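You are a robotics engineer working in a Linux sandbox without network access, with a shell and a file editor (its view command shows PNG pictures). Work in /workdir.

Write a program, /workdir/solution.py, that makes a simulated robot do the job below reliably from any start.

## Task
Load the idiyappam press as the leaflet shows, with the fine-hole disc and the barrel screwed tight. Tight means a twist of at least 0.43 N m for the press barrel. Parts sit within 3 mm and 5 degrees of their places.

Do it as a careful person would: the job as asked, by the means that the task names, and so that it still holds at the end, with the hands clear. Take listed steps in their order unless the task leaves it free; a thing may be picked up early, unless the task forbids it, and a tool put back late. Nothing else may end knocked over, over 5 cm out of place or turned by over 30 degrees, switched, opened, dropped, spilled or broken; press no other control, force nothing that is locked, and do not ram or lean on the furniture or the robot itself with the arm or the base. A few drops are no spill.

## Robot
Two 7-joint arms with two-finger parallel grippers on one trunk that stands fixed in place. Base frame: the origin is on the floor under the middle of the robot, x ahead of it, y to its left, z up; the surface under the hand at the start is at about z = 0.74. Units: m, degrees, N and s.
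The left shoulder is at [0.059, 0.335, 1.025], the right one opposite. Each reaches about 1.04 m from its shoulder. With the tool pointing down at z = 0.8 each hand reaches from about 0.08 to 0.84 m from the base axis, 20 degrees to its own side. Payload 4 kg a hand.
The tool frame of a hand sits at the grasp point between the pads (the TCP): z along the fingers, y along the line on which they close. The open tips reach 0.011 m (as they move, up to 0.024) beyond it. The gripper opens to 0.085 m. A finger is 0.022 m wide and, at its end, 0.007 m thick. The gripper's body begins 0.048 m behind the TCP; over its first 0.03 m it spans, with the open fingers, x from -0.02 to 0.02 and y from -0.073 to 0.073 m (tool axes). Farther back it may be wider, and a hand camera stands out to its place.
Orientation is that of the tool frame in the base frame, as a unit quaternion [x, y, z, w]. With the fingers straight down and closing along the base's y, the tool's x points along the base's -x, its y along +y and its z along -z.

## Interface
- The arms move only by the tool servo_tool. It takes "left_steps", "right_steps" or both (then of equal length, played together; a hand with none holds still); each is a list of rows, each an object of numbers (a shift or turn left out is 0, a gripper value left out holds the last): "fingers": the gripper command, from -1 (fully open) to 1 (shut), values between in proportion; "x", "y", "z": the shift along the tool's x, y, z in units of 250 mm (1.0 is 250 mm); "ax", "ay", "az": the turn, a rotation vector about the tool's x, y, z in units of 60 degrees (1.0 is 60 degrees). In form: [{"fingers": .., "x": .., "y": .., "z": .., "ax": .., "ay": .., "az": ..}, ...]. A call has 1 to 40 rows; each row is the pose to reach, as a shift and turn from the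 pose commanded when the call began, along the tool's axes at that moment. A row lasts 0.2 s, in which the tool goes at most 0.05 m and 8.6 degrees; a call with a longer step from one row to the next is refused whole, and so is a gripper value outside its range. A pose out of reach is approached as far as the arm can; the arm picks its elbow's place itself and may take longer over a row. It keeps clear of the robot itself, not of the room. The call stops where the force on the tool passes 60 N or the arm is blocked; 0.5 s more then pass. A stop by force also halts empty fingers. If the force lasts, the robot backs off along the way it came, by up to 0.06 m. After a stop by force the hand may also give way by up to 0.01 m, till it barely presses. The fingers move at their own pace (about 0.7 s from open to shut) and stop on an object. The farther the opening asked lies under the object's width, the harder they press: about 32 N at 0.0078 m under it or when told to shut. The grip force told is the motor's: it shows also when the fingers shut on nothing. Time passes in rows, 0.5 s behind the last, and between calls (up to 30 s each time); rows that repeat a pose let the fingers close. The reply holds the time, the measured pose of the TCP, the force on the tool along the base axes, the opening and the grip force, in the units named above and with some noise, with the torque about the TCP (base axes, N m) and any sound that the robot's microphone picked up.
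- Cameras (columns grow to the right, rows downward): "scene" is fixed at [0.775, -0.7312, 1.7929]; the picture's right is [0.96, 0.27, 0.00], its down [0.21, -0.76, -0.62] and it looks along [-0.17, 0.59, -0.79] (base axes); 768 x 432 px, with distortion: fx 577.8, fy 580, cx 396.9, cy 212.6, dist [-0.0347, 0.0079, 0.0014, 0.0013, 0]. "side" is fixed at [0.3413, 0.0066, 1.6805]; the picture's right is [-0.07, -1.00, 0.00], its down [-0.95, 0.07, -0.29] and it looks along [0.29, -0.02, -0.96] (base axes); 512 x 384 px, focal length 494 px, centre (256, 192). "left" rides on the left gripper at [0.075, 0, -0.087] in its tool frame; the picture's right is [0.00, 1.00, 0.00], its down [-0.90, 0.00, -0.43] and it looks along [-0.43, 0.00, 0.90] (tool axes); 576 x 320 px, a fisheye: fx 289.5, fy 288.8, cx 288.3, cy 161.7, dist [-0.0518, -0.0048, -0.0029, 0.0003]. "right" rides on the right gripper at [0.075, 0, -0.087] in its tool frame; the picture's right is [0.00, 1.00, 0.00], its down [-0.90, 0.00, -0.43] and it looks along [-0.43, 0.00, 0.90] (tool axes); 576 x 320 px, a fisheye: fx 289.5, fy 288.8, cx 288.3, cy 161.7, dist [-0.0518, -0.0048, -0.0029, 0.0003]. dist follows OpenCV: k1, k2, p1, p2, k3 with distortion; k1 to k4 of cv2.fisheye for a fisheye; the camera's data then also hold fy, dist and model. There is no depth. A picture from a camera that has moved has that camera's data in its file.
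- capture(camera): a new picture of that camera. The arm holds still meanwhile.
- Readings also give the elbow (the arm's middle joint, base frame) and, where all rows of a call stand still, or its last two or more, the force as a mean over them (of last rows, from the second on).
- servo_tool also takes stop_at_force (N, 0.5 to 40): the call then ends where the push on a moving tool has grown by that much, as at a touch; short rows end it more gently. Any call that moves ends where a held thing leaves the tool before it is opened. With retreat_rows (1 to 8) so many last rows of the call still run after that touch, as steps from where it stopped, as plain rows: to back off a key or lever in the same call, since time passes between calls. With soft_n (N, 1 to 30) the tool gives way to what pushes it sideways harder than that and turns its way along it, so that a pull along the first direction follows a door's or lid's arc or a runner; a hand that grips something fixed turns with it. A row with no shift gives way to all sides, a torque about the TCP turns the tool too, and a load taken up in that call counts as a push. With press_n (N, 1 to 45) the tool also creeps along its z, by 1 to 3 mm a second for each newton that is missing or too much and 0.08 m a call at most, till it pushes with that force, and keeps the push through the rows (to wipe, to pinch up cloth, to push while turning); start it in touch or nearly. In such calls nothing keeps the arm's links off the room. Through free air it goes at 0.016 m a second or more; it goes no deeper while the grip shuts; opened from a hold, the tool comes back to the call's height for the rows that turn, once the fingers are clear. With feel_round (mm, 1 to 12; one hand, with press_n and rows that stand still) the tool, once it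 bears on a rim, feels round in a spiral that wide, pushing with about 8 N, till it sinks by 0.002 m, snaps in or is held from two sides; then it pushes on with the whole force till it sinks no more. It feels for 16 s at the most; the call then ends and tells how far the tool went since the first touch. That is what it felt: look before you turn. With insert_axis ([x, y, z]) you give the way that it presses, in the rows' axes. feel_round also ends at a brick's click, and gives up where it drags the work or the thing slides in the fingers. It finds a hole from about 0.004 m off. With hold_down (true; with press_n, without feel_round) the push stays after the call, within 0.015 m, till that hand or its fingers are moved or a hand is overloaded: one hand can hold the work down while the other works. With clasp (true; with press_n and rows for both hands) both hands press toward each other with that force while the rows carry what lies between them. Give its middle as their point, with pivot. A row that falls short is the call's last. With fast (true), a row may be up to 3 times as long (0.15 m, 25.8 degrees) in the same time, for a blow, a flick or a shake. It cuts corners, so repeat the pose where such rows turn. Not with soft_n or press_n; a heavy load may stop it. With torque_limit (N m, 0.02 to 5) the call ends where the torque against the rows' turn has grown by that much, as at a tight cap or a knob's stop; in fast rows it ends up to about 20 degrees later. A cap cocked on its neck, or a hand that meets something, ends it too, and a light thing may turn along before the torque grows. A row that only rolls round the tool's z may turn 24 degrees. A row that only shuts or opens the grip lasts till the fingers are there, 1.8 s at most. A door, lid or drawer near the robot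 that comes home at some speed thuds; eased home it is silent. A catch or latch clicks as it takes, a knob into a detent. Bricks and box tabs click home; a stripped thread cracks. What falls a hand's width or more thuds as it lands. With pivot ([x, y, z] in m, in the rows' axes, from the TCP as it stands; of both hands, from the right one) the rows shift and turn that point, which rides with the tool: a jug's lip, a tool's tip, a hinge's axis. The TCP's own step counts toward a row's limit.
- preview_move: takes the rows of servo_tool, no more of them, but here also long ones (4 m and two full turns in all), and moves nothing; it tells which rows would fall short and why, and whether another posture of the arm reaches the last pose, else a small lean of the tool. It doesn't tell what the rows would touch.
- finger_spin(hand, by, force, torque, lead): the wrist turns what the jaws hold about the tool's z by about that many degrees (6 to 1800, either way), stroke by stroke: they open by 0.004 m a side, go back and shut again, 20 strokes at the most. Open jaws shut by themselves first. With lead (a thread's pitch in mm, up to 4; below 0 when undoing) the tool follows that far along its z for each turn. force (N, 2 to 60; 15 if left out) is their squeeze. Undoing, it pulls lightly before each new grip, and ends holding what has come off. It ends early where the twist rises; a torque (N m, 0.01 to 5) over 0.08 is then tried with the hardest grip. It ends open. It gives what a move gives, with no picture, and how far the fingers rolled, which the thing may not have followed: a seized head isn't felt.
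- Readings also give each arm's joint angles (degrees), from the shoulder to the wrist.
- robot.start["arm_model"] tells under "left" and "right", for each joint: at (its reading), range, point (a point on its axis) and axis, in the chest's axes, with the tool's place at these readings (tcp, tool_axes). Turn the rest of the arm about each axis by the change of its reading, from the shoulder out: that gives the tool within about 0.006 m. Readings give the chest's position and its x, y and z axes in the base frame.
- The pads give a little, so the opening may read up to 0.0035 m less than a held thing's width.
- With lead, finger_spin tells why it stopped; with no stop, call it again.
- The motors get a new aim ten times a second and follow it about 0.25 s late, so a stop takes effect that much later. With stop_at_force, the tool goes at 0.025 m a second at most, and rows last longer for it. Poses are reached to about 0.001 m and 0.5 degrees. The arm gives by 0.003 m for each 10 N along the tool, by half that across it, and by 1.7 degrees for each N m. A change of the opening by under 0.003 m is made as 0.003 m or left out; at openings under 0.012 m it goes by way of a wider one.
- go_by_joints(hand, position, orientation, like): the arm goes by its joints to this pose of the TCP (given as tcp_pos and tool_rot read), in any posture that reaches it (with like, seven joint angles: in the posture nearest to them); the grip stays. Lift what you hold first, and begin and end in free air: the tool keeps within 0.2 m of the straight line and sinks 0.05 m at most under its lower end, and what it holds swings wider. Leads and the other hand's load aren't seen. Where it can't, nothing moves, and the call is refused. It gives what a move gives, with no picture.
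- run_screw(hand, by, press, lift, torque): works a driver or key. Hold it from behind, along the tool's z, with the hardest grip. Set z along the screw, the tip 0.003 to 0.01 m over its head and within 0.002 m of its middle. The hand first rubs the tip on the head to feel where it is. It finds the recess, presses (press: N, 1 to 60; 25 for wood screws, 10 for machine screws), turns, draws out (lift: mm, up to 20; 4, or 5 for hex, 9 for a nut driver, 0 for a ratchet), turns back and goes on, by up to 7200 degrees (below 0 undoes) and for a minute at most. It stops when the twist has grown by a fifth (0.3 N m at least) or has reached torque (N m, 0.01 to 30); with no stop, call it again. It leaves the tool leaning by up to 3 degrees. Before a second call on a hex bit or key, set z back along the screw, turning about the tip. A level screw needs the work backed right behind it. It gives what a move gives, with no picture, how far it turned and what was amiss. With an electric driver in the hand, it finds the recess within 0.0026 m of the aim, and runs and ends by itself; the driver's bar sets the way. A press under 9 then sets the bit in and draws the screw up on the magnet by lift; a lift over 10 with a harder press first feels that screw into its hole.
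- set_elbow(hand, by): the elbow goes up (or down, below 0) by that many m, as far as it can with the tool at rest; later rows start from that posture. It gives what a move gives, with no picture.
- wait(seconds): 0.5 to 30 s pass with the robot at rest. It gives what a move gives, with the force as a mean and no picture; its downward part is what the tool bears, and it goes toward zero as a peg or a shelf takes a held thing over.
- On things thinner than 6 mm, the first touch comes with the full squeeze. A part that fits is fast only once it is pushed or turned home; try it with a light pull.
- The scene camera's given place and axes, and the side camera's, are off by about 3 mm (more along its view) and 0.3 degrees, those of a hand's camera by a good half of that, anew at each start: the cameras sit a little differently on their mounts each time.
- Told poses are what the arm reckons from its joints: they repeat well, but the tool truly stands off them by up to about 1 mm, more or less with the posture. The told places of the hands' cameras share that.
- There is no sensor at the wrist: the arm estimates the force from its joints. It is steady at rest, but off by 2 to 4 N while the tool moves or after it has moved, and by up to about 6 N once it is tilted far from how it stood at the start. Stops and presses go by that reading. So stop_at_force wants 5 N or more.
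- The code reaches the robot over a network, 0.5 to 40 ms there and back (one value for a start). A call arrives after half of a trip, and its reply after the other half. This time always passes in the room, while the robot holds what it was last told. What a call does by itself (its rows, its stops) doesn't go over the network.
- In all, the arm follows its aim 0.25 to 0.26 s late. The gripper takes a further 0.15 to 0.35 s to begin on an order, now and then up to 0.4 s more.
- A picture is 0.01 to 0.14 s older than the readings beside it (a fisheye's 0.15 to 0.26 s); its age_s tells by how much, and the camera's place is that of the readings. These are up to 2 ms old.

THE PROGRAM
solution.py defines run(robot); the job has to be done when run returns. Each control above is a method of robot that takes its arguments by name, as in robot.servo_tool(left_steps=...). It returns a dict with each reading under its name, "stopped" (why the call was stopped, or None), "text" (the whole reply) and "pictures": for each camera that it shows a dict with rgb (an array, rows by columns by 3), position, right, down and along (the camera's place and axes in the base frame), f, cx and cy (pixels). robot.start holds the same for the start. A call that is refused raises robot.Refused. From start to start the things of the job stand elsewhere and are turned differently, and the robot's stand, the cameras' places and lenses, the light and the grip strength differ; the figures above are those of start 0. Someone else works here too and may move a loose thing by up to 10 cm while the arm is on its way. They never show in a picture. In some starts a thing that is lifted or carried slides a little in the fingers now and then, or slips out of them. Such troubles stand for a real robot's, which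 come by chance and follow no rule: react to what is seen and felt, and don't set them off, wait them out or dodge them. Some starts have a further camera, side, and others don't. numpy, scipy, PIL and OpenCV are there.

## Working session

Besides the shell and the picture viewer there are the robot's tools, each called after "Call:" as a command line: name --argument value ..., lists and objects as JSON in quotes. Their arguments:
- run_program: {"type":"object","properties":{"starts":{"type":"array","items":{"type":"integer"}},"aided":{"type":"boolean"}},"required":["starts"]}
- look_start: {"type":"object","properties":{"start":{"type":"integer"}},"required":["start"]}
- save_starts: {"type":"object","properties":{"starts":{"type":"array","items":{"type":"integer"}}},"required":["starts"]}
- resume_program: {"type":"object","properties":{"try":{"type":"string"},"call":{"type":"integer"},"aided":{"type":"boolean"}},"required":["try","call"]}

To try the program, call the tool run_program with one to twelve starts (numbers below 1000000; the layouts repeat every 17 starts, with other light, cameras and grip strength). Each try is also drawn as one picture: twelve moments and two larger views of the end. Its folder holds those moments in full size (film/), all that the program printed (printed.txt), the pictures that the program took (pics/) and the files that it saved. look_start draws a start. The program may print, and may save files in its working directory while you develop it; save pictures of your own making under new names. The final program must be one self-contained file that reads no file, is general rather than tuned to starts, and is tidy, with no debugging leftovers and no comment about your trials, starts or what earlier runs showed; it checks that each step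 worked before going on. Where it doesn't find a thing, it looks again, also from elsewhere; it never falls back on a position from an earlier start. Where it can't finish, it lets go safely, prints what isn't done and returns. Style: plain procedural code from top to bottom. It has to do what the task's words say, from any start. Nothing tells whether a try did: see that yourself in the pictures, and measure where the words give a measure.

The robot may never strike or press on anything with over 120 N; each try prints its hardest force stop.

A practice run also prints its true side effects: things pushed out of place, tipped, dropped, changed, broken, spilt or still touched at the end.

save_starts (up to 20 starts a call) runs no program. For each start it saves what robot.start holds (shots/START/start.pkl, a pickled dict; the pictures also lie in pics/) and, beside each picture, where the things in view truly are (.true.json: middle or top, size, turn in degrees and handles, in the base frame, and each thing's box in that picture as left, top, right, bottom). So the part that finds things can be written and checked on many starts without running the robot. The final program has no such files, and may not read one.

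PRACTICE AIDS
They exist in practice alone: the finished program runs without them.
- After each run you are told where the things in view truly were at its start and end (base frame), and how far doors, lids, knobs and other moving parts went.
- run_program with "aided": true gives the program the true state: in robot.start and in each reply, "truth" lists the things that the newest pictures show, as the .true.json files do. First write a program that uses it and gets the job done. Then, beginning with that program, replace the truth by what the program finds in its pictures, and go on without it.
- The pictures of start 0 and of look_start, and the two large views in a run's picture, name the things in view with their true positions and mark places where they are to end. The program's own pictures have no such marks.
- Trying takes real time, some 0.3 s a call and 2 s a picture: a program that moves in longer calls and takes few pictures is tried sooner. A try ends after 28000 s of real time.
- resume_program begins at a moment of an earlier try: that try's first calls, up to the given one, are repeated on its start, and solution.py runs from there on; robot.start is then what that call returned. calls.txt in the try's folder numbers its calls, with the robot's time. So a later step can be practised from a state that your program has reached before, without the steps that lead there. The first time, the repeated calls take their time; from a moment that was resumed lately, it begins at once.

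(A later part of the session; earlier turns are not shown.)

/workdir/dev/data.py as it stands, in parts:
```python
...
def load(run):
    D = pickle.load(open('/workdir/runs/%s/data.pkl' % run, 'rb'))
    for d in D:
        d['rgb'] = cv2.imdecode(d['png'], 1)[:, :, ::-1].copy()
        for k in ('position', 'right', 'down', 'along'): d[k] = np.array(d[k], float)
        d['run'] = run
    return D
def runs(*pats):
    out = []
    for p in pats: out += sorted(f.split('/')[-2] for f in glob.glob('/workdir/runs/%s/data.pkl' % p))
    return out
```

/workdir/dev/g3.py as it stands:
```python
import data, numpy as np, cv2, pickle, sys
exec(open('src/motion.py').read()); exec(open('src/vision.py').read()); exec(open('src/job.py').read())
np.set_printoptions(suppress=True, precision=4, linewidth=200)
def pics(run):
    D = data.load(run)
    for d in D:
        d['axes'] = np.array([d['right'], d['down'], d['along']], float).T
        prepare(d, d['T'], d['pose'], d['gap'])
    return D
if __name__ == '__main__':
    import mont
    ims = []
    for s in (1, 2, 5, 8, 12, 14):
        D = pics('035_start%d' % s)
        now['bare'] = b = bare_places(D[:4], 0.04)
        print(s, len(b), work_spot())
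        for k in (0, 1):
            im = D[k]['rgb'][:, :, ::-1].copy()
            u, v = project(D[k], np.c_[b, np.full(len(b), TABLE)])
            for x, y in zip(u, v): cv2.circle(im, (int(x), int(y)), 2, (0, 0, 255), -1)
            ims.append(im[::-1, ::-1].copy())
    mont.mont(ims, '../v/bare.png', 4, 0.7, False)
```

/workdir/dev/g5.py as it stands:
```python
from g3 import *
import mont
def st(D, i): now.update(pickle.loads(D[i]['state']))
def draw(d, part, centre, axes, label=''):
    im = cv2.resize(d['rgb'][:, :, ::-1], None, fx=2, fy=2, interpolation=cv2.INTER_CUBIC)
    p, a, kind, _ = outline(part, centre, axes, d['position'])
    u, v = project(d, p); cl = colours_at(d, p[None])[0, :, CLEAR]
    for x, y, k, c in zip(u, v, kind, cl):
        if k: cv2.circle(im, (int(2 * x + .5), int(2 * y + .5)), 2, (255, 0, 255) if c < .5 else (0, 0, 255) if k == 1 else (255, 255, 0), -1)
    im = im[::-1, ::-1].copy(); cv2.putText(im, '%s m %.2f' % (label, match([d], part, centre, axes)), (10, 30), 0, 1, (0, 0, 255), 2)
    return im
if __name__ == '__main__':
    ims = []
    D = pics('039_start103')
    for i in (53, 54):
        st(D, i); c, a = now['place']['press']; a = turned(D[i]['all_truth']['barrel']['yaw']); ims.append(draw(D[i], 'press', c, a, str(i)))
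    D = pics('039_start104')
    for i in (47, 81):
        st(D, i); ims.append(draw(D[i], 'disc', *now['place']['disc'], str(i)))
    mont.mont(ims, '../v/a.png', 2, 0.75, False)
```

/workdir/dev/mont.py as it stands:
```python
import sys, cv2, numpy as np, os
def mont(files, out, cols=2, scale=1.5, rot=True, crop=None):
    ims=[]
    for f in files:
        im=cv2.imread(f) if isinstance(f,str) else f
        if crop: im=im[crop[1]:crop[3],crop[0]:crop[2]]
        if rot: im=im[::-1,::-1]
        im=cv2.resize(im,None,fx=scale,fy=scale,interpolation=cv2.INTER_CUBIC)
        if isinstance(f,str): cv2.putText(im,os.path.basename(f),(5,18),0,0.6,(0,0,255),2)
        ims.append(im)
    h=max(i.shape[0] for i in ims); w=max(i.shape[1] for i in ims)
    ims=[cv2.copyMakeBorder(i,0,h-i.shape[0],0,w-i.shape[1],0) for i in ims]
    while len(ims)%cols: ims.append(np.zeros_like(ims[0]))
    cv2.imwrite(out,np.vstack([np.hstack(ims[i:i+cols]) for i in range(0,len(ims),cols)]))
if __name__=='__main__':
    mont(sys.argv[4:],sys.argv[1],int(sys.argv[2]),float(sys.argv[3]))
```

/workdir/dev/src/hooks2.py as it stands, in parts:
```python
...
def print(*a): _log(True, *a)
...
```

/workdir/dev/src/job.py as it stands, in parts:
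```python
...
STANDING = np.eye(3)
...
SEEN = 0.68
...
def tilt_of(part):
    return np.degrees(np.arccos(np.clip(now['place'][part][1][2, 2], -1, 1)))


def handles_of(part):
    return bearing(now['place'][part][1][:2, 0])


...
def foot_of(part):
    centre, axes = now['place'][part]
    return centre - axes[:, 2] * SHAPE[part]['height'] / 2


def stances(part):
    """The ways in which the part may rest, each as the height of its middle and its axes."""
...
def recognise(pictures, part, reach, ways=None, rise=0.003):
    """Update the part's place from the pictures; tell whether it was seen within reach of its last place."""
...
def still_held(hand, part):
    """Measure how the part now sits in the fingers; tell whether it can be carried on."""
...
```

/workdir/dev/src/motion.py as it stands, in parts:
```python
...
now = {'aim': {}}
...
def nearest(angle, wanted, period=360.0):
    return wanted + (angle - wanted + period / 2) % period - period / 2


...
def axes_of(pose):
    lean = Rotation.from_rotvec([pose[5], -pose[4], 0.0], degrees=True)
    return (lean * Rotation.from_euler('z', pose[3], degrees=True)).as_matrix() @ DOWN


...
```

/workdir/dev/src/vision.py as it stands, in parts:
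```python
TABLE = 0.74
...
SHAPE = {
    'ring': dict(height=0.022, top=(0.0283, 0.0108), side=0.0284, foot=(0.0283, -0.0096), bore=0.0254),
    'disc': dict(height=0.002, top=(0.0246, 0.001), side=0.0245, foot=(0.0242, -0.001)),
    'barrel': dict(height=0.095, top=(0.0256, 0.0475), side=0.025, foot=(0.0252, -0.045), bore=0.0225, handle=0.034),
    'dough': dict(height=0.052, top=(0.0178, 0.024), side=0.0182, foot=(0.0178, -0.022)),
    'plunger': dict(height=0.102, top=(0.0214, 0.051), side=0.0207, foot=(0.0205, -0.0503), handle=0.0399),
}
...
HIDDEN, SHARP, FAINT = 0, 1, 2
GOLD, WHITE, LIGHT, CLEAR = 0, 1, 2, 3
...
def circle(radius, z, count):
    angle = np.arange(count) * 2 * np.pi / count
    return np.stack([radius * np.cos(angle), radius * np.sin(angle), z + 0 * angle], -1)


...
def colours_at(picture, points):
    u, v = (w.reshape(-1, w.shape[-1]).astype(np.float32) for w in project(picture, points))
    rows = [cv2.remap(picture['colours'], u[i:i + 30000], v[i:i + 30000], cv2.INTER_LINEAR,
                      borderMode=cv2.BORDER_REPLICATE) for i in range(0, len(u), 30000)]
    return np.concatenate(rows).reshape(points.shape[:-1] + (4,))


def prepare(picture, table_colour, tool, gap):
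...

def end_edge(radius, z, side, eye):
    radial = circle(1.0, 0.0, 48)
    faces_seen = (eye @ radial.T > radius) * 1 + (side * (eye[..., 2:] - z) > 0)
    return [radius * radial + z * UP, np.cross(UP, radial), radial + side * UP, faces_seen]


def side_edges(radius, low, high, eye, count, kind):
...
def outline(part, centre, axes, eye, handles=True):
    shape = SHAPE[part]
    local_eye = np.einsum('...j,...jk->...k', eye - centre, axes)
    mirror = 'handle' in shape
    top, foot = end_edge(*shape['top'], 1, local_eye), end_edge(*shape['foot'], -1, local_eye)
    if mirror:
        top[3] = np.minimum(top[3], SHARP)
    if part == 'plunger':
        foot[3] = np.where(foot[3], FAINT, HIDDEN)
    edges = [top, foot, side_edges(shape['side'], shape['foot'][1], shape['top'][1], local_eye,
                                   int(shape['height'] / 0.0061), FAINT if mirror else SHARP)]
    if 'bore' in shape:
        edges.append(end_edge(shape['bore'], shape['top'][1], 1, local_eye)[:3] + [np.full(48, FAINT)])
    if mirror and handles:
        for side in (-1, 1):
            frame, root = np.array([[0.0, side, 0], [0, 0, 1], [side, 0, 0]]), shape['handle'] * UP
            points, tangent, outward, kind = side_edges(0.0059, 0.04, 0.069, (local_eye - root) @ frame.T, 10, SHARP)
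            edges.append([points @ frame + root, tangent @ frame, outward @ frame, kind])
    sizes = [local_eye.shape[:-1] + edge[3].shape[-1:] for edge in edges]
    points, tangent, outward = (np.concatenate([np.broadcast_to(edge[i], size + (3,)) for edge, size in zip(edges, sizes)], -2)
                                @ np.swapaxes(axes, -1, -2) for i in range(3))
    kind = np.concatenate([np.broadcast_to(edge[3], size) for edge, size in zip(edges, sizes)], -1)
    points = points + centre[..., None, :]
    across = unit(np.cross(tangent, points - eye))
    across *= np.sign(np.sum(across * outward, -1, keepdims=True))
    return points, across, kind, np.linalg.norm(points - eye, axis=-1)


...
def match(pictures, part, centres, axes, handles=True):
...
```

View /workdir/v/a.png

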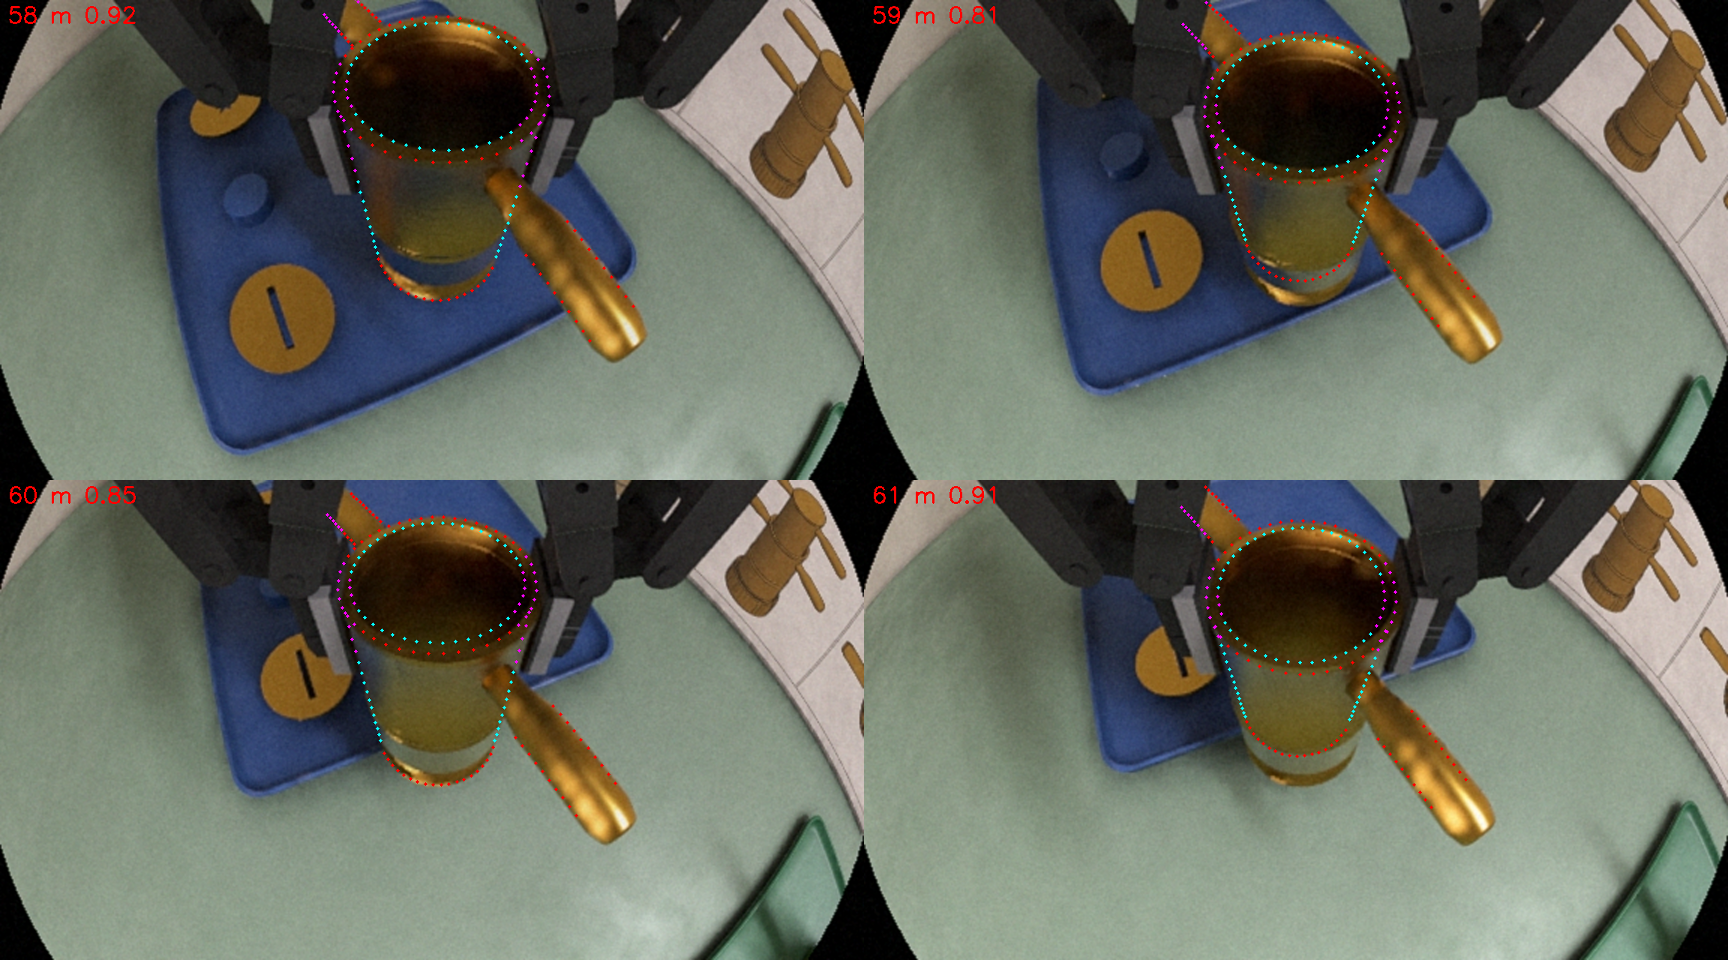

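```bash
cd /workdir/dev && cat data.py && cat > g21.py <<'E'
from g5 import *
import re
pat = re.compile(r'HELD (\d+) (\w+) (\w+) \[.*?\] err \[(.*?)\] foot err \[(.*?)\] yaw err (\S+) tilt ([\d.]+)/(\d+) m (\S+) off \[(.*?)\]')
n=0
for run in data.runs(*sys.argv[1:]):
    D = pickle.load(open('/workdir/runs/%s/data.pkl'%run,'rb'))
    for m in map(pat.match, open('/workdir/runs/%s/full.txt' % run)):
        if not m: continue
        i, part = int(m.group(1)), m.group(2); d = D[i]
        if 'handle' not in SHAPE[part] or 'foot_seen' in d['tag']: continue
        n+=1
        t = d['all_truth'][part]; F = axes_of(d['pose'])
        off = F.T @ (np.array(t['centre']) - d['pose'][:3]) * 1000
        g = d['grip'][0]*1000
        err = np.array(m.group(4).split(), float)
        if np.linalg.norm(err) > 4 or np.linalg.norm(off-g) > 5:
            print(run, i, part, m.group(3), 'true-grip', (off-g).round(1), 'err', err, 'tilt', m.group(7), m.group(8), 'lean', d['pose'][4:].round(1), 'm', m.group(9), 'BAD' if np.linalg.norm(err)>4 else '')
print(n)
E
python g21.py 050 051 052 054 055 056 057 > /tmp/g21.txt; wc -l /tmp/g21.txt; grep -c BAD /tmp/g21.txt; tail -1 /tmp/g21.txt; awk '{k=$1" "$3; if (k!=last || /BAD/) print; last=k}' /tmp/g21.txt | cut -c1-190
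```

```text
import pickle, cv2, numpy as np, glob
def load(run):
    D = pickle.load(open('/workdir/runs/%s/data.pkl' % run, 'rb'))
    for d in D:
        d['rgb'] = cv2.imdecode(d['png'], 1)[:, :, ::-1].copy()
        for k in ('position', 'right', 'down', 'along'): d[k] = np.array(d[k], float)
        d['run'] = run
    return D
def runs(*pats):
    out = []
    for p in pats: out += sorted(f.split('/')[-2] for f in glob.glob('/workdir/runs/%s/data.pkl' % p))
    return out
1 /tmp/g21.txt
0
0
0
```

```bash
cd /workdir/dev && python g21.py '05[0-7]*' > /tmp/g21.txt; wc -l /tmp/g21.txt; grep -c BAD /tmp/g21.txt; tail -1 /tmp/g21.txt; awk '{k=$1" "$3; if (k!=last || /BAD/) print; last=k}' /tmp/g21.txt | cut -c1-190
```

```text
129 /tmp/g21.txt
64
2374
050_start137 49 barrel True true-grip [-1.7 -0.1 -0.4] err [-2.8 -5.6  1.1] tilt 6.5 0 lean [0.1 0.1] m 0.66 BAD
050_start141 88 plunger True true-grip [-1.   0.1 -1.4] err [-3.4  3.  -0.4] tilt 5.5 0 lean [ 0.2 -0.1] m 0.73 BAD
050_start144 40 barrel False true-grip [-1.   0.5 22. ] err [ 0.9 -1.3 -0.1] tilt 0.3 0 lean [-0.1 -0. ] m 0.95 
050_start145 84 plunger False true-grip [-9.6  1.  21.8] err [-6.7  9.6  6.7] tilt 4.3 1 lean [ 0.3 -0.2] m 0.89 BAD
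050_start145 85 plunger True true-grip [-11.8  -0.7   6.7] err [-4.5  8.1  4. ] tilt 1.2 5 lean [ 2.9 -3.5] m 0.91 BAD
050_start145 86 plunger True true-grip [-11.3   0.2   6.7] err [-5.   7.3  4.2] tilt 0.0 3 lean [ 2.1 -2.7] m 0.91 BAD
050_start145 87 plunger True true-grip [-11.5  -0.8   7. ] err [-4.1  7.9  4.4] tilt 0.2 3 lean [ 2.1 -2.7] m 0.92 BAD
051_start149 53 barrel False true-grip [ 3.1  0.1 22.7] err [ 5.1  7.1 -3.6] tilt 6.0 0 lean [-0.1 -0.2] m 0.91 BAD
051_start154 48 barrel False true-grip [-1.7  0.9 19.9] err [-0.8 -1.  -2.1] tilt 0.1 0 lean [ 0.2 -0.1] m 0.94 
051_start158 48 barrel True true-grip [ 1.3  0.  -4.4] err [ 0.5  1.2 -4.2] tilt 0.8 0 lean [ 0.4 -0.2] m 0.88 BAD
051_start158 50 barrel True true-grip [ 1.4  0.5 -4.2] err [ 0.7  1.2 -4.1] tilt 0.5 0 lean [ 0.3 -0.2] m 0.87 BAD
051_start158 51 barrel True true-grip [ 1.1 -0.1 -4.1] err [ 0.6  1.3 -4.5] tilt 0.3 0 lean [ 0.1 -0.2] m 0.85 BAD
051_start158 52 barrel True true-grip [ 2.3 -0.   1.8] err [ 0.7  1.6 -3.7] tilt 0.5 0 lean [ 0.  -0.3] m 0.93 BAD
051_start158 53 barrel True true-grip [ 1.9 -0.4  1.6] err [ 0.1  1.6 -3.7] tilt 0.2 1 lean [-0.4 -0.7] m 0.93 BAD
052_start160 40 barrel True true-grip [-0.8  1.2  8.4] err [ 1.6 -0.6 -0.4] tilt 2.3 3 lean [-0.4 -0.1] m 0.94 
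052_start160 82 plunger True true-grip [-0.3 -0.3  8.8] err [-0.3  0.4 -2.1] tilt 0.6 0 lean [ 0.2 -0.1] m 0.86 
052_start160 94 plunger False true-grip [ 1.6  0.1 23.8] err [ 1.1 -5.6 -5.3] tilt 4.7 1 lean [-0.2  1.3] m 0.93 BAD
052_start160 95 plunger True true-grip [ 5.8 -0.7 -4.9] err [ 1.1 -2.4 -3.6] tilt 2.2 5 lean [-0.7  6.1] m 0.94 BAD
052_start160 96 plunger True true-grip [ 5.6  0.  -4.8] err [ 0.5 -2.4 -3.3] tilt 0.1 3 lean [-0.6  3.9] m 0.93 BAD
052_start160 97 plunger True true-grip [ 5.5 -0.2 -5.2] err [ 0.6 -2.6 -3.3] tilt 0.1 3 lean [-0.6  3.9] m 0.94 BAD
054_start170 60 barrel False true-grip [ 0.   0.1 22.9] err [ 0.4 -1.1  0.8] tilt 0.4 0 lean [-0.1  0.1] m 0.95 
054_start176 89 barrel False true-grip [-0.9 -1.  21.5] err [-1.6  0.5  1.8] tilt 0.4 0 lean [ 0.3 -0.1] m 0.94 
055_start183 38 barrel False true-grip [ 0.2 -0.4 21.4] err [-1.   1.2 -0.2] tilt 0.1 0 lean [-0.3 -0. ] m 0.95 
055_start183 46 barrel False true-grip [-10.3   0.1  21.3] err [-6.6 -9.1  7.3] tilt 5.2 1 lean [-0.  -0.2] m 0.65 BAD
055_start183 48 barrel True true-grip [-11.6   0.    7.4] err [-2.6 -2.   2.9] tilt 0.1 3 lean [-1.1 -3.2] m 0.79 BAD
055_start183 70 barrel True true-grip [-5.2 -0.4 14.9] err [-4.9 -8.   6.4] tilt 7.8 3 lean [ 0.2 -0.1] m 0.61 BAD
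055_start183 71 barrel True true-grip [-4.8  0.1 15.1] err [-4.9 -9.2  5.8] tilt 0.5 4 lean [3.1 6.7] m 0.59 BAD
055_start183 72 barrel True true-grip [-5.7  0.4 15.3] err [-5.2 -9.7  5.2] tilt 0.2 4 lean [3.4 7. ] m 0.61 BAD
055_start183 73 barrel True true-grip [-4.9 -0.3 14.8] err [-5.  -8.7  5.2] tilt 0.3 4 lean [3.4 7. ] m 0.62 BAD
055_start183 74 barrel True true-grip [-5.2 -0.4 14.8] err [-5.3 -8.8  5.2] tilt 0.1 4 lean [3.3 6.9] m 0.59 BAD
055_start183 75 barrel True true-grip [-5.1 -0.7 15.3] err [-5.7 -8.6  5.6] tilt 0.1 4 lean [3.4 6.8] m 0.62 BAD
055_start183 76 barrel True true-grip [-5.3 -0.3 15.1] err [-5.9 -8.8  5.5] tilt 0.1 4 lean [3.5 6.8] m 0.60 BAD
055_start183 77 barrel True true-grip [-5.8 -0.2 14.9] err [-6.  -9.2  5.2] tilt 0.1 4 lean [3.4 6.6] m 0.63 BAD
055_start183 78 barrel True true-grip [-6.  -0.3 14.5] err [-6.2 -9.3  4.8] tilt 0.1 4 lean [3.4 6.6] m 0.60 BAD
055_start183 79 barrel True true-grip [-5.4 -0.3 15.1] err [-6.  -8.8  5.5] tilt 0.1 4 lean [3.4 6.6] m 0.61 BAD
055_start183 87 barrel True true-grip [-5.4  0.4 15.5] err [-5.5 -9.2  5.8] tilt 0.2 4 lean [3.7 6.7] m 0.61 BAD
055_start183 88 barrel True true-grip [-5.5  0.1 14.7] err [-5.8 -9.   5. ] tilt 0.2 4 lean [3.7 6.7] m 0.57 BAD
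055_start183 89 barrel True true-grip [-5.5 -0.  14.7] err [-5.9 -9.   5. ] tilt 0.2 4 lean [3.7 6.7] m 0.57 BAD
055_start183 90 barrel True true-grip [-5.6  0.7 14.4] err [-5.3 -9.4  4.7] tilt 0.2 4 lean [3.7 6.7] m 0.61 BAD
055_start183 91 barrel True true-grip [-5.3 -0.2 14.7] err [-5.9 -8.7  5.1] tilt 0.2 4 lean [3.7 6.7] m 0.58 BAD
055_start183 92 barrel True true-grip [-4.9 -0.6 15.2] err [-6.6 -9.5  6.4] tilt 0.7 4 lean [3.7 6.7] m 0.59 BAD
055_start183 100 barrel True true-grip [ 1.7 -0.1 20.2] err [-3.2 -4.9 12.2] tilt 0.2 5 lean [3.9 7.5] m 0.52 BAD
055_start183 101 barrel True true-grip [ 1.2 -0.6 20.5] err [-3.9 -5.1 12.4] tilt 0.2 5 lean [3.9 7.5] m 0.55 BAD
055_start183 102 barrel True true-grip [ 1.2 -0.8 20.5] err [-4.  -5.  12.4] tilt 0.2 5 lean [3.9 7.5] m 0.55 BAD
055_start183 103 barrel True true-grip [ 1.2 -0.8 20.5] err [-4.  -5.  12.4] tilt 0.2 5 lean [3.9 7.5] m 0.54 BAD
055_start183 104 barrel False true-grip [ 1.4  0.5 21.6] err [-1.3 -2.3  3.6] tilt 2.2 5 lean [3.9 7.5] m 0.81 BAD
055_start184 61 barrel True true-grip [-0.2 -0.   7.2] err [-0.1  0.5  0.1] tilt 0.4 0 lean [-0.1  0.1] m 0.91 
055_start184 103 plunger True true-grip [ 0.1  0.1 -6. ] err [-0.5  0.9 -3.9] tilt 2.0 2 lean [2.4 0.7] m 0.66 BAD
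055_start184 109 plunger True true-grip [ 0.5  0.5 -5.8] err [-0.8 -0.1 -4. ] tilt 1.4 1 lean [0. 0.] m 0.60 BAD
055_start184 113 plunger True true-grip [ 0.6 -0.4 -5.6] err [ 0.1  0.4 -4.2] tilt 0.2 0 lean [ 1.2 -0.2] m 0.61 BAD
055_start185 90 plunger True true-grip [ 3.   0.2 -6.7] err [ 0.6 -1.2 -4.1] tilt 1.0 1 lean [ 1.4 -0.1] m 0.75 BAD
055_start185 91 plunger True true-grip [ 3.7  0.2 -7. ] err [ 1.1 -1.7 -4.3] tilt 2.5 2 lean [2.6 0.7] m 0.74 BAD
055_start185 93 plunger True true-grip [ 2.9  0.3 -6.8] err [ 0.8 -1.4 -4.2] tilt 0.2 1 lean [ 0.2 -0.1] m 0.74 BAD
055_start185 94 plunger True true-grip [ 2.8  0.8 -6.5] err [ 0.5 -2.  -4.3] tilt 0.3 1 lean [ 0.2 -0.1] m 0.74 BAD
055_start185 95 plunger True true-grip [ 3.   0.5 -6.5] err [ 0.8 -1.8 -4.3] tilt 0.2 1 lean [ 0.3 -0.2] m 0.74 BAD
055_start185 96 plunger True true-grip [ 2.7 -0.2 -6.5] err [ 1.  -0.9 -4. ] tilt 0.5 1 lean [ 0.1 -0.1] m 0.72 BAD
055_start185 97 plunger True true-grip [ 3.2  0.6 -6. ] err [ 0.7 -1.5 -3.9] tilt 0.2 1 lean [ 0.2 -0.2] m 0.75 BAD
055_start185 98 plunger True true-grip [ 3.9  0.3 -6.5] err [ 1.5 -1.5 -4.2] tilt 0.3 1 lean [-0.  -0.2] m 0.73 BAD
055_start185 99 plunger True true-grip [ 2.8  0.5 -5.9] err [ 0.7 -1.4 -3.8] tilt 0.3 1 lean [ 0.2 -0.2] m 0.73 BAD
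055_start185 100 plunger True true-grip [ 3.4 -0.4 -6.6] err [ 1.6 -0.9 -4.9] tilt 0.2 1 lean [ 0.2 -0.2] m 0.73 BAD
055_start185 101 plunger True true-grip [ 3.3 -0.1 -6.4] err [ 1.5 -1.  -4.5] tilt 0.4 1 lean [ 0.1 -0.1] m 0.70 BAD
055_start186 83 plunger True true-grip [-0.3  0.   6.7] err [-0.3 -0.6 -0.6] tilt 0.6 0 lean [-0.2  0.1] m 0.84 
055_start188 80 plunger False true-grip [-3.9  0.1 21. ] err [-2.   3.5 -0.8] tilt 1.3 0 lean [0.1 0.1] m 0.94 BAD
056_start1001 50 barrel True true-grip [-0.2 -0.   7.4] err [0.1 0.3 0.9] tilt 0.1 0 lean [-0.1 -0.1] m 0.94 
056_start195 65 barrel True true-grip [1.4 0.4 1.6] err [ 1.8  1.9 -4.3] tilt 1.9 0 lean [-0.1 -0.1] m 0.79 BAD
056_start195 66 barrel True true-grip [ 1.5 -0.3  1.5] err [ 0.9  2.4 -4.2] tilt 0.1 2 lean [0.3 1.9] m 0.78 BAD
056_start195 67 barrel True true-grip [1.7 0.  1.9] err [ 1.5  2.1 -3.8] tilt 0.3 2 lean [0.6 1.8] m 0.80 BAD
056_start195 68 barrel True true-grip [1.9 0.2 2. ] err [ 1.7  2.7 -3.7] tilt 0.2 2 lean [0.1 1.9] m 0.78 BAD
056_start195 69 barrel True true-grip [ 1.4 -0.6  1. ] err [ 0.5  2.6 -4.3] tilt 0.1 2 lean [0.1 1.9] m 0.76 BAD
056_start195 98 plunger False true-grip [-0.4  0.3 19.4] err [ 0.5 -0.3 -1. ] tilt 1.0 0 lean [0.1 0.1] m 0.91 
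056_start196 85 plunger True true-grip [ 0.9 -0.9  6.1] err [ 0.4 -0.3  2.6] tilt 1.2 0 lean [ 0.2 -0. ] m 0.80 
057_start1008 44 barrel True true-grip [ 2.1 -0.1 -4.7] err [-0.3  0.9 -2.6] tilt 0.1 0 lean [0. 0.] m 0.78 
057_start1009 46 barrel False true-grip [-1.8  0.3 20.3] err [ 0.7 -1.2 -1.1] tilt 0.3 0 lean [0.1 0. ] m 0.95 
057_start1009 59 barrel True true-grip [-0.3 -0.3  5.1] err [ 4.9  5.7 -5.1] tilt 5.3 0 lean [-0.1 -0. ] m 0.81 BAD
057_start1009 61 barrel False true-grip [-0.4 -0.6  8.7] err [ 5.5  7.9 -5.3] tilt 9.6 2 lean [0.3 1.8] m 0.91 BAD
057_start1009 62 barrel True true-grip [ 9.8  0.3 -5.5] err [ 5.6  7.1 -7.4] tilt 0.4 8 lean [-4.6 -6.4] m 0.90 BAD
057_start1009 63 barrel True true-grip [ 9.6 -0.1 -4.9] err [ 5.2  7.2 -6.5] tilt 0.2 7 lean [-4.3 -6. ] m 0.89 BAD
057_start1009 64 barrel True true-grip [ 8.8 -0.1 -4.7] err [ 5.   6.8 -6.4] tilt 0.3 7 lean [-4.3 -6.1] m 0.90 BAD
057_start183 97 plunger True true-grip [-1.2  0.3  5.6] err [-1.   0.7 -1.4] tilt 0.1 0 lean [-0.  -0.1] m 0.88 
2374
```

```bash
cd /workdir/dev && cat > g22.py <<'E'
# profile along the handle axis at well-fitted poses: where is the tip?
from g5 import *
import re
pat = re.compile(r'HELD (\d+) (\w+) (\w+) \[.*?\] err \[(.*?)\] foot err \[(.*?)\] yaw err (\S+) tilt ([\d.]+)/(\d+) m (\S+) off \[(.*?)\]')
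out={'barrel':[], 'plunger':[]}
ims=[]
for run in data.runs('057_start100[5-8]','056_start19[6-8]'):
    D = pics(run); seen=set()
    for m in map(pat.match, open('/workdir/runs/%s/full.txt' % run)):
        if not m: continue
        i, part = int(m.group(1)), m.group(2); d = D[i]
        if 'handle' not in SHAPE[part] or 'foot_seen' in d['tag'] or i+1>=len(D): continue
        if np.linalg.norm(np.array(m.group(4).split(), float))>1.5 or 'still_held' not in D[i+1]['tag']: continue
        st(D,i+1); 
        if part not in now['place']: continue
        c,a=now['place'][part]
        for s in (-1,1):
            xs=np.arange(0.06,0.095,0.0005)
            P=c+np.c_[s*xs,0*xs,0*xs+SHAPE[part]['handle']]@a.T
            v=colours_at(d,P[None])[0]
            if v[:,CLEAR].min()>0.5:
                g=v[:,GOLD]; k=np.argmax(g[:-4]-g[4:]); out[part].append(xs[k+2])
        if part not in seen:
            seen.add(part)
            im=draw(d,part,c,a,str(i))
            ims.append(im[:, 300:1000])
for p in out: print(p,len(out[p]),np.percentile(out[p],(5,25,50,75,95)))
mont.mont(ims[:6], '../v/a.png', 3, 0.8, False)
E
python g22.py
```

```text
barrel 31 [0.0745 0.0745 0.0745 0.075  0.075 ]
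plunger 28 [0.0712 0.0715 0.0715 0.072  0.072 ]
```

View /workdir/v/a.png

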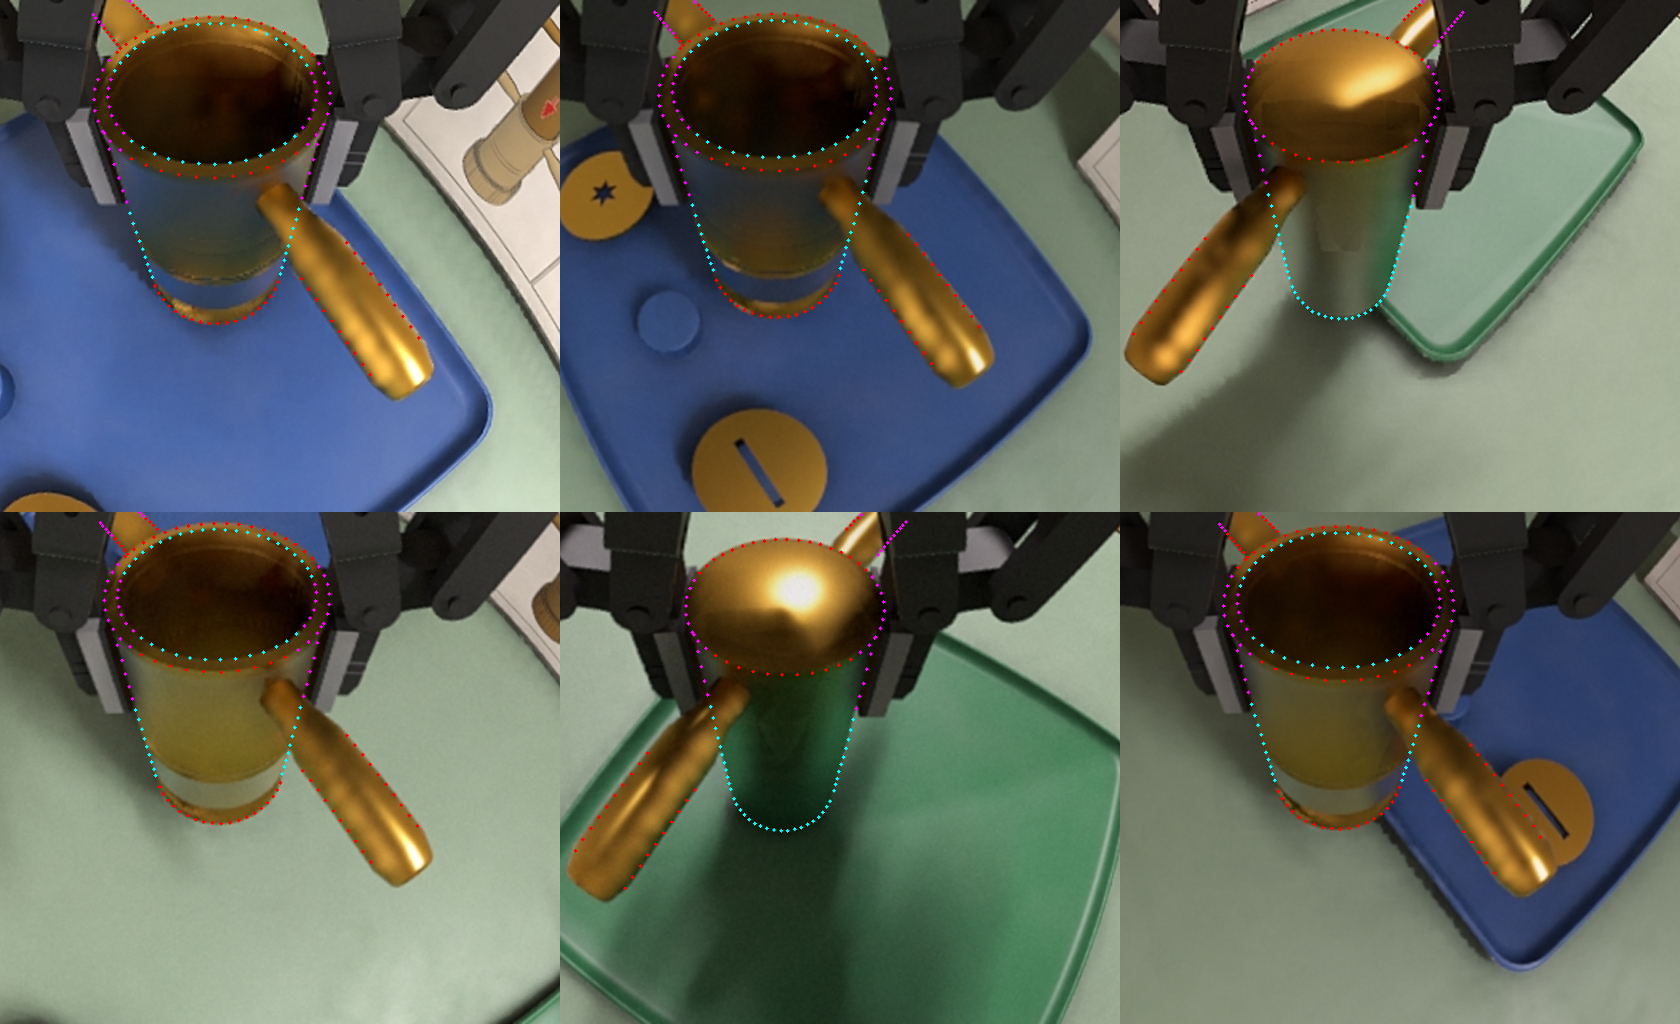

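```bash
cd /workdir/dev && cp src/vision.py src/vision_057.py && cp src/job.py src/job_057.py && python - <<'E'
s=open('src/vision.py').read()
s=s.replace("bore=0.0225, handle=0.034),","bore=0.0225, handle=0.034, tip=0.074),").replace("handle=0.0399),","handle=0.0399, tip=0.071),")
s=s.replace("""def end_edge(radius, z, side, eye):
    radial = circle(1.0, 0.0, 48)
""","""def end_edge(radius, z, side, eye, count=48):
    radial = circle(1.0, 0.0, count)
""")
old="""            points, tangent, outward, kind = side_edges(0.0059, 0.04, 0.069, (local_eye - root) @ frame.T, 10, SHARP)
            edges.append([points @ frame + root, tangent @ frame, outward @ frame, kind])
"""
new="""            handle_eye = (local_eye - root) @ frame.T
            for points, tangent, outward, kind in (side_edges(0.0059, 0.04, 0.069, handle_eye, 10, SHARP),
                                                   end_edge(0.004, shape['tip'], 1, handle_eye, 20)):
                edges.append([points @ frame + root, tangent @ frame, outward @ frame, kind * (kind == SHARP)])
"""
assert old in s
s=s.replace(old,new)
open('src/vision.py','w').write(s)
E
cat > g23.py <<'E'
# cache a subset of held pictures (handled parts) for quick replays
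import data, pickle, re, sys, numpy as np
pat = re.compile(r'HELD (\d+) (\w+) (\w+) \[.*?\] err \[(.*?)\] foot err \[(.*?)\] yaw err (\S+) tilt ([\d.]+)/(\d+) m (\S+) off \[(.*?)\]')
hard={(l.split()[0],int(l.split()[1])) for l in open('/tmp/g21.txt') if len(l.split())>3}
out=[];n=0
for run in data.runs('05[0-7]*'):
    D = pickle.load(open('/workdir/runs/%s/data.pkl'%run,'rb')); per={}
    for m in map(pat.match, open('/workdir/runs/%s/full.txt' % run)):
        if not m: continue
        i, part = int(m.group(1)), m.group(2); d = D[i]
        if part not in ('barrel','plunger') or 'foot_seen' in d['tag']: continue
        n+=1
        h=(run,i) in hard
        if h:
            per[part]=per.get(part,0)+1
            if per[part]>6: continue
        last='bring_over' in d['tag'] and 'carry' not in d['tag']
        if h or (last and n%2) or n%25==0:
            d.update(run=run,i=i,part=part,hard=h,last=last); out.append(d)
pickle.dump(out,open('/tmp/held.pkl','wb')); print(len(out), sum(d['hard'] for d in out))
E
python g23.py
cat > g24.py <<'E'
import pickle, sys, cv2, numpy as np
exec(open('src/motion.py').read()); exec(open(sys.argv[1]).read()); exec(open(sys.argv[2]).read())
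np.set_printoptions(suppress=True, precision=4, linewidth=200)
for code in sys.argv[4:]: exec(code)
R=[]
for d in pickle.load(open('/tmp/held.pkl','rb')):
    d['rgb'] = cv2.imdecode(d['png'], 1)[:, :, ::-1].copy()
    d['position']=np.array(d['position'],float); d['axes'] = np.array([d['right'], d['down'], d['along']], float).T
    prepare(d, d['T'], d['pose'], d['gap']); now.update(pickle.loads(d['state'])); part=d['part']
    look = lambda hand: d; measured = lambda hand: d['pose']; reading = lambda hand, name: d['gap']
    ok = still_held(d['hand'], part); t=d['all_truth'][part]; c,a=now['place'][part]
    R.append(dict(run=d['run'],i=d['i'],part=part,hard=d['hard'],last=d['last'],err=(c-t['centre'])*1000,foot=(foot_of(part)-t['centre'])[:2]*1000,tilt=tilt_of(part),true=t['tilt'],m=match([d],part,c,a),yaw=nearest(handles_of(part)-t['yaw'],0,180)))
pickle.dump(R,open(sys.argv[3],'wb'))
for part in ('barrel','plunger'):
    P=[r for r in R if r['part']==part and not r['hard'] and r['true']<=1]
    e=np.array([r['err'] for r in P]); f=np.array([np.linalg.norm(r['foot']) for r in P])
    print(part,'easy',len(P),'mean',e.mean(0).round(2),'sd',e.std(0).round(2),'foot',np.percentile(f,(50,90,100)).round(2),'m',np.percentile([r['m'] for r in P],(0,10,50)).round(2),'tilt',np.percentile([r['tilt'] for r in P],(50,90,100)).round(1))
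    P=[r for r in R if r['part']==part and r['hard']]
    e=np.array([np.linalg.norm(r['err']) for r in P]); print(part,'hard',len(P),np.sort(e).round(1)[::-1][:24])
E
(python g24.py src/vision_057.py src/job_057.py /tmp/old.pkl > /tmp/old.txt &  python g24.py src/vision.py src/job.py /tmp/new.pkl > /tmp/new.txt; wait); cat /tmp/old.txt /tmp/new.txt
```

```text
329 86
barrel easy 121 mean [-0.2  -0.06 -0.36] sd [0.87 0.85 1.12] foot [1.06 1.82 6.87] m [0.69 0.84 0.89] tilt [0.4 0.7 2.3]
barrel hard 51 [11.7 11.  10.9  9.5  9.1  5.6  5.   5.   4.9  4.9  4.6  4.2  4.1  4.   3.7  3.3  3.1  2.7  2.7  2.5  2.4  2.2  2.1  2.1]
plunger easy 121 mean [-0.28  0.17 -1.49] sd [0.65 0.67 0.6 ] foot [0.83 1.55 2.61] m [0.64 0.7  0.75] tilt [0.4 0.7 1.1]
plunger hard 35 [10.1  9.9  9.8  7.7  4.7  4.7  4.7  4.6  4.5  4.5  4.3  4.2  4.1  4.1  4.1  3.9  3.8  3.6  3.4  3.   2.9  2.7  2.4  2.2]
barrel easy 121 mean [-0.17  0.02 -0.44] sd [0.84 0.77 1.1 ] foot [1.1  1.8  2.34] m [0.69 0.82 0.86] tilt [0.4 0.7 0.9]
barrel hard 51 [11.2 10.7  5.2  5.1  5.   4.3  4.2  4.1  3.7  3.3  2.9  2.6  2.5  2.4  2.3  2.2  2.2  2.2  2.1  2.   2.   2.   1.9  1.8]
plunger easy 121 mean [-0.66  0.44 -1.11] sd [0.69 0.63 0.6 ] foot [1.   1.98 2.52] m [0.65 0.7  0.75] tilt [0.4 0.7 1.1]
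plunger hard 35 [4.3 4.2 4.1 4.1 4.  3.9 3.8 3.7 3.6 3.4 3.4 3.1 3.  2.7 2.6 2.6 2.3 2.1 2.1 2.  2.  2.  1.9 1.8]
```

```bash
cd /workdir/dev && python - <<'E'
import pickle,numpy as np
for r in pickle.load(open('/tmp/new.pkl','rb')):
    if np.linalg.norm(r['err'])>4.5: print(r)
E
(python g24.py src/vision.py src/job.py /tmp/a.pkl "SHAPE['plunger']['tip']=0.0716;SHAPE['barrel']['tip']=0.0745" > /tmp/a.txt &  python g24.py src/vision.py src/job.py /tmp/b.pkl "SHAPE['plunger']['tip']=0.0704;SHAPE['barrel']['tip']=0.0735" > /tmp/b.txt; wait); cat /tmp/a.txt /tmp/b.txt
```

```text
{'run': '050_start137', 'i': 49, 'part': 'barrel', 'hard': True, 'last': False, 'err': array([-2.35103882, -4.43577996, -0.03611194]), 'foot': array([-5.23069119, -9.44761949]), 'tilt': np.float64(6.989579433078165), 'true': 0, 'm': np.float64(0.6942994089706691), 'yaw': np.float64(-3.8065919118461125)}
{'run': '056_start195', 'i': 67, 'part': 'barrel', 'hard': True, 'last': False, 'err': array([ 1.62998012,  2.44415706, -4.19017163]), 'foot': array([1.80935488, 2.30163967]), 'tilt': np.float64(0.2763468820973737), 'true': 2, 'm': np.float64(0.7079827517271041), 'yaw': np.float64(-1.2766456189217479)}
{'run': '056_start195', 'i': 69, 'part': 'barrel', 'hard': True, 'last': True, 'err': array([ 0.5351423 ,  2.63795114, -4.41470346]), 'foot': array([0.40629408, 2.63114908]), 'tilt': np.float64(0.15563679922780072), 'true': 2, 'm': np.float64(0.6784542188106302), 'yaw': np.float64(-1.33581020860845)}
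{'run': '057_start1009', 'i': 62, 'part': 'barrel', 'hard': True, 'last': False, 'err': array([ 5.51598542,  6.76865653, -7.00769923]), 'foot': array([5.36936093, 6.52634784]), 'tilt': np.float64(0.34162679703168286), 'true': 8, 'm': np.float64(0.8223814451032215), 'yaw': np.float64(2.3932182962340107)}
{'run': '057_start1009', 'i': 63, 'part': 'barrel', 'hard': True, 'last': False, 'err': array([ 5.1335048 ,  7.00154282, -6.21691086]), 'foot': array([5.20853485, 7.16616444]), 'tilt': np.float64(0.21822357051054841), 'true': 7, 'm': np.float64(0.8003582931227154), 'yaw': np.float64(2.6010369713218893)}
barrel easy 121 mean [-0.05  0.3  -0.77] sd [0.84 0.77 1.1 ] foot [1.19 1.9  2.62] m [0.68 0.81 0.85] tilt [0.3 0.6 1. ]
barrel hard 51 [11.5 10.9  4.7  4.6  4.6  4.5  4.1  3.7  3.3  3.2  3.   2.6  2.5  2.5  2.4  2.3  2.2  2.2  2.2  2.2  2.   2.   2.   2. ]
plunger easy 121 mean [-0.28  0.12 -1.52] sd [0.64 0.61 0.59] foot [0.75 1.44 2.52] m [0.65 0.7  0.74] tilt [0.4 0.7 0.9]
plunger hard 35 [4.9 4.7 4.7 4.7 4.5 4.1 4.  4.  3.9 3.9 3.5 3.3 3.  2.6 2.5 2.4 2.4 2.4 2.4 2.3 2.2 2.  2.  1.9]
barrel easy 121 mean [-0.28 -0.26 -0.12] sd [0.84 0.77 1.09] foot [1.06 1.73 2.33] m [0.69 0.82 0.86] tilt [0.4 0.7 0.9]
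barrel hard 51 [11.1 10.5  5.5  5.1  3.9  3.8  3.7  3.3  2.9  2.9  2.8  2.6  2.4  2.3  2.3  2.3  2.2  2.1  2.1  2.   2.   2.   1.9  1.9]
plunger easy 121 mean [-1.05  0.77 -0.73] sd [0.75 0.69 0.6 ] foot [1.33 2.59 3.32] m [0.64 0.71 0.75] tilt [0.4 0.9 1.3]
plunger hard 35 [6.6 4.7 3.9 3.8 3.7 3.7 3.7 3.6 3.6 3.6 3.5 3.5 3.4 3.  3.  2.9 2.8 2.7 2.7 2.5 2.2 2.2 2.2 2.1]
```

```bash
cd /workdir/dev && sed -i 's/tip=0.074)/tip=0.0738)/; s/tip=0.071)/tip=0.0715)/' src/vision.py && cat > g25.py <<'E'
# replay recognise() for handled parts with a given vision file
import pickle, sys, cv2, re, numpy as np, data
exec(open('src/motion.py').read()); exec(open(sys.argv[1]).read()); exec(open('src/job.py').read())
pat = re.compile(r'(SEEN|UNSEEN) (\d+) (\w+) (\S+) .* m (\S+) (\S+)$')
R=[]
for run in data.runs(*sys.argv[3:]):
    D=data.load(run); done=set(); k=0
    for m in map(pat.match, open('/workdir/runs/%s/full.txt' % run)):
        if not m: continue
        was,i,part,reach,_,tag=m.groups(); i=int(i); reach=float(reach)
        if part not in ('barrel','plunger','press'): continue
        kind=tag.split('<')[0]
        if kind=='grip_barrel':
            k+=1
            if k%4: continue
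        n={'survey':4,'pick':2,'stands_in':2,'hunt':2}.get(kind,1)
        P=D[i-n+1:i+1]
        for j,d in enumerate(P):
            if 'colours' not in d:
                d['axes'] = np.array([d['right'], d['down'], d['along']], float).T; prepare(d, d['T'], d['pose'], d['gap'])
        now.update(pickle.loads(D[i]['state']))
        if kind=='survey':
            now['place']={part:(np.array([0.6,0,TABLE]),STANDING)}; ok=recognise(P,part,0.45,stances(part)[:1])
        elif kind=='hunt': ok=recognise(P,part,reach,stances(part))
        elif part=='press': ok=recognise(P,part,reach,rise=0.0)
        else: ok=recognise(P,part,reach)
        t=D[i]['all_truth']['barrel' if part=='press' else part]; c,a=now['place'][part]
        R.append(dict(run=run,i=i,part=part,kind=kind,was=was,ok=ok,err=(c-t['centre'])*1000,m=match(P,part,c,a),yaw=nearest(handles_of(part)-t['yaw'],0,180),true=t['tilt']))
pickle.dump(R,open(sys.argv[2],'wb'))
E
cat > g26.py <<'E'
import pickle, numpy as np
np.set_printoptions(suppress=True, precision=2, linewidth=200)
A,B=(pickle.load(open('/tmp/%s.pkl'%n,'rb')) for n in ('ro','rn'))
for key in sorted({(r['kind'],r['part']) for r in A}):
    for n,R in (('old',A),('new',B)):
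        P=[r for r in R if (r['kind'],r['part'])==key and r['ok']]
        if not P: continue
        e=np.array([r['err'] for r in P])
        print(key,n,len(P),'xy',np.percentile(np.linalg.norm(e[:,:2],axis=1),(50,90,100)),'z %.2f %.2f'%(e[:,2].mean(),e[:,2].std()),'m',np.percentile([r['m'] for r in P],(0,10,50)),'yaw %.1f'%max(abs(r['yaw']) for r in P))
for a,b in zip(A,B):
    if a['ok']!=b['ok']: print(a,b)
E
(timeout 560 python g25.py src/vision_057.py /tmp/ro.pkl '057*' '056*' &  timeout 560 python g25.py src/vision.py /tmp/rn.pkl '057*' '056*'; wait); python g26.py
```

```text
('bring_over', 'press') old 47 xy [0.84 1.42 1.75] z -0.50 0.00 m [0.87 0.94 0.95] yaw 0.7
('bring_over', 'press') new 47 xy [0.86 1.4  1.76] z -0.50 0.00 m [0.83 0.92 0.94] yaw 0.7
('find', 'barrel') old 25 xy [1.25 2.14 3.16] z -0.10 1.25 m [0.91 0.91 0.93] yaw 0.6
('find', 'barrel') new 25 xy [1.26 2.14 3.16] z -0.11 1.24 m [0.91 0.92 0.93] yaw 0.6
('find', 'plunger') old 24 xy [0.97 1.64 1.79] z -0.78 0.74 m [0.92 0.93 0.95] yaw 0.8
('find', 'plunger') new 24 xy [0.93 1.59 1.73] z -1.14 0.73 m [0.93 0.93 0.95] yaw 0.8
('grip_barrel', 'press') old 46 xy [1.09 2.37 4.13] z 0.37 0.88 m [0.76 0.88 0.94] yaw 0.7
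('grip_barrel', 'press') new 46 xy [1.11 2.28 4.07] z 0.37 0.88 m [0.8  0.89 0.94] yaw 0.7
('hunt', 'barrel') old 2 xy [2.04 2.14 2.16] z -4.80 0.78 m [0.88 0.88 0.91] yaw 0.3
('hunt', 'barrel') new 2 xy [1.39 1.64 1.71] z -3.10 0.04 m [0.87 0.88 0.91] yaw 0.3
('hunt', 'plunger') old 1 xy [1.03 1.03 1.03] z -3.29 0.00 m [0.94 0.94 0.94] yaw 0.0
('hunt', 'plunger') new 1 xy [0.88 0.88 0.88] z -3.01 0.00 m [0.95 0.95 0.95] yaw 0.0
('pick', 'barrel') old 25 xy [0.98 2.06 2.88] z -0.67 1.43 m [0.89 0.92 0.93] yaw 0.6
('pick', 'barrel') new 25 xy [1.08 2.01 2.48] z -0.47 1.36 m [0.91 0.93 0.94] yaw 0.6
('pick', 'plunger') old 24 xy [0.94 1.48 1.84] z -1.36 0.70 m [0.93 0.94 0.95] yaw 0.7
('pick', 'plunger') new 24 xy [0.79 1.52 1.88] z -1.51 0.51 m [0.94 0.94 0.96] yaw 0.6
('stands_in', 'barrel') old 23 xy [1.14 1.85 2.23] z -1.39 1.24 m [0.72 0.74 0.75] yaw 0.8
('stands_in', 'barrel') new 23 xy [1.14 1.87 2.24] z -1.33 1.21 m [0.75 0.76 0.78] yaw 0.8
('stands_in', 'plunger') old 23 xy [0.97 1.44 1.94] z -2.31 0.62 m [0.86 0.87 0.9 ] yaw 0.6
('stands_in', 'plunger') new 23 xy [0.89 1.46 2.19] z -2.19 0.62 m [0.86 0.88 0.9 ] yaw 0.6
('survey', 'barrel') old 24 xy [2.07 3.82 5.09] z 0.14 2.04 m [0.77 0.8  0.86] yaw 0.7
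('survey', 'barrel') new 24 xy [1.87 3.82 4.77] z 0.43 1.98 m [0.77 0.8  0.88] yaw 0.8
('survey', 'plunger') old 24 xy [2.67 4.57 6.26] z -4.59 2.10 m [0.71 0.77 0.84] yaw 1.4
('survey', 'plunger') new 24 xy [2.55 4.39 5.94] z -4.25 1.92 m [0.73 0.78 0.86] yaw 0.7
```

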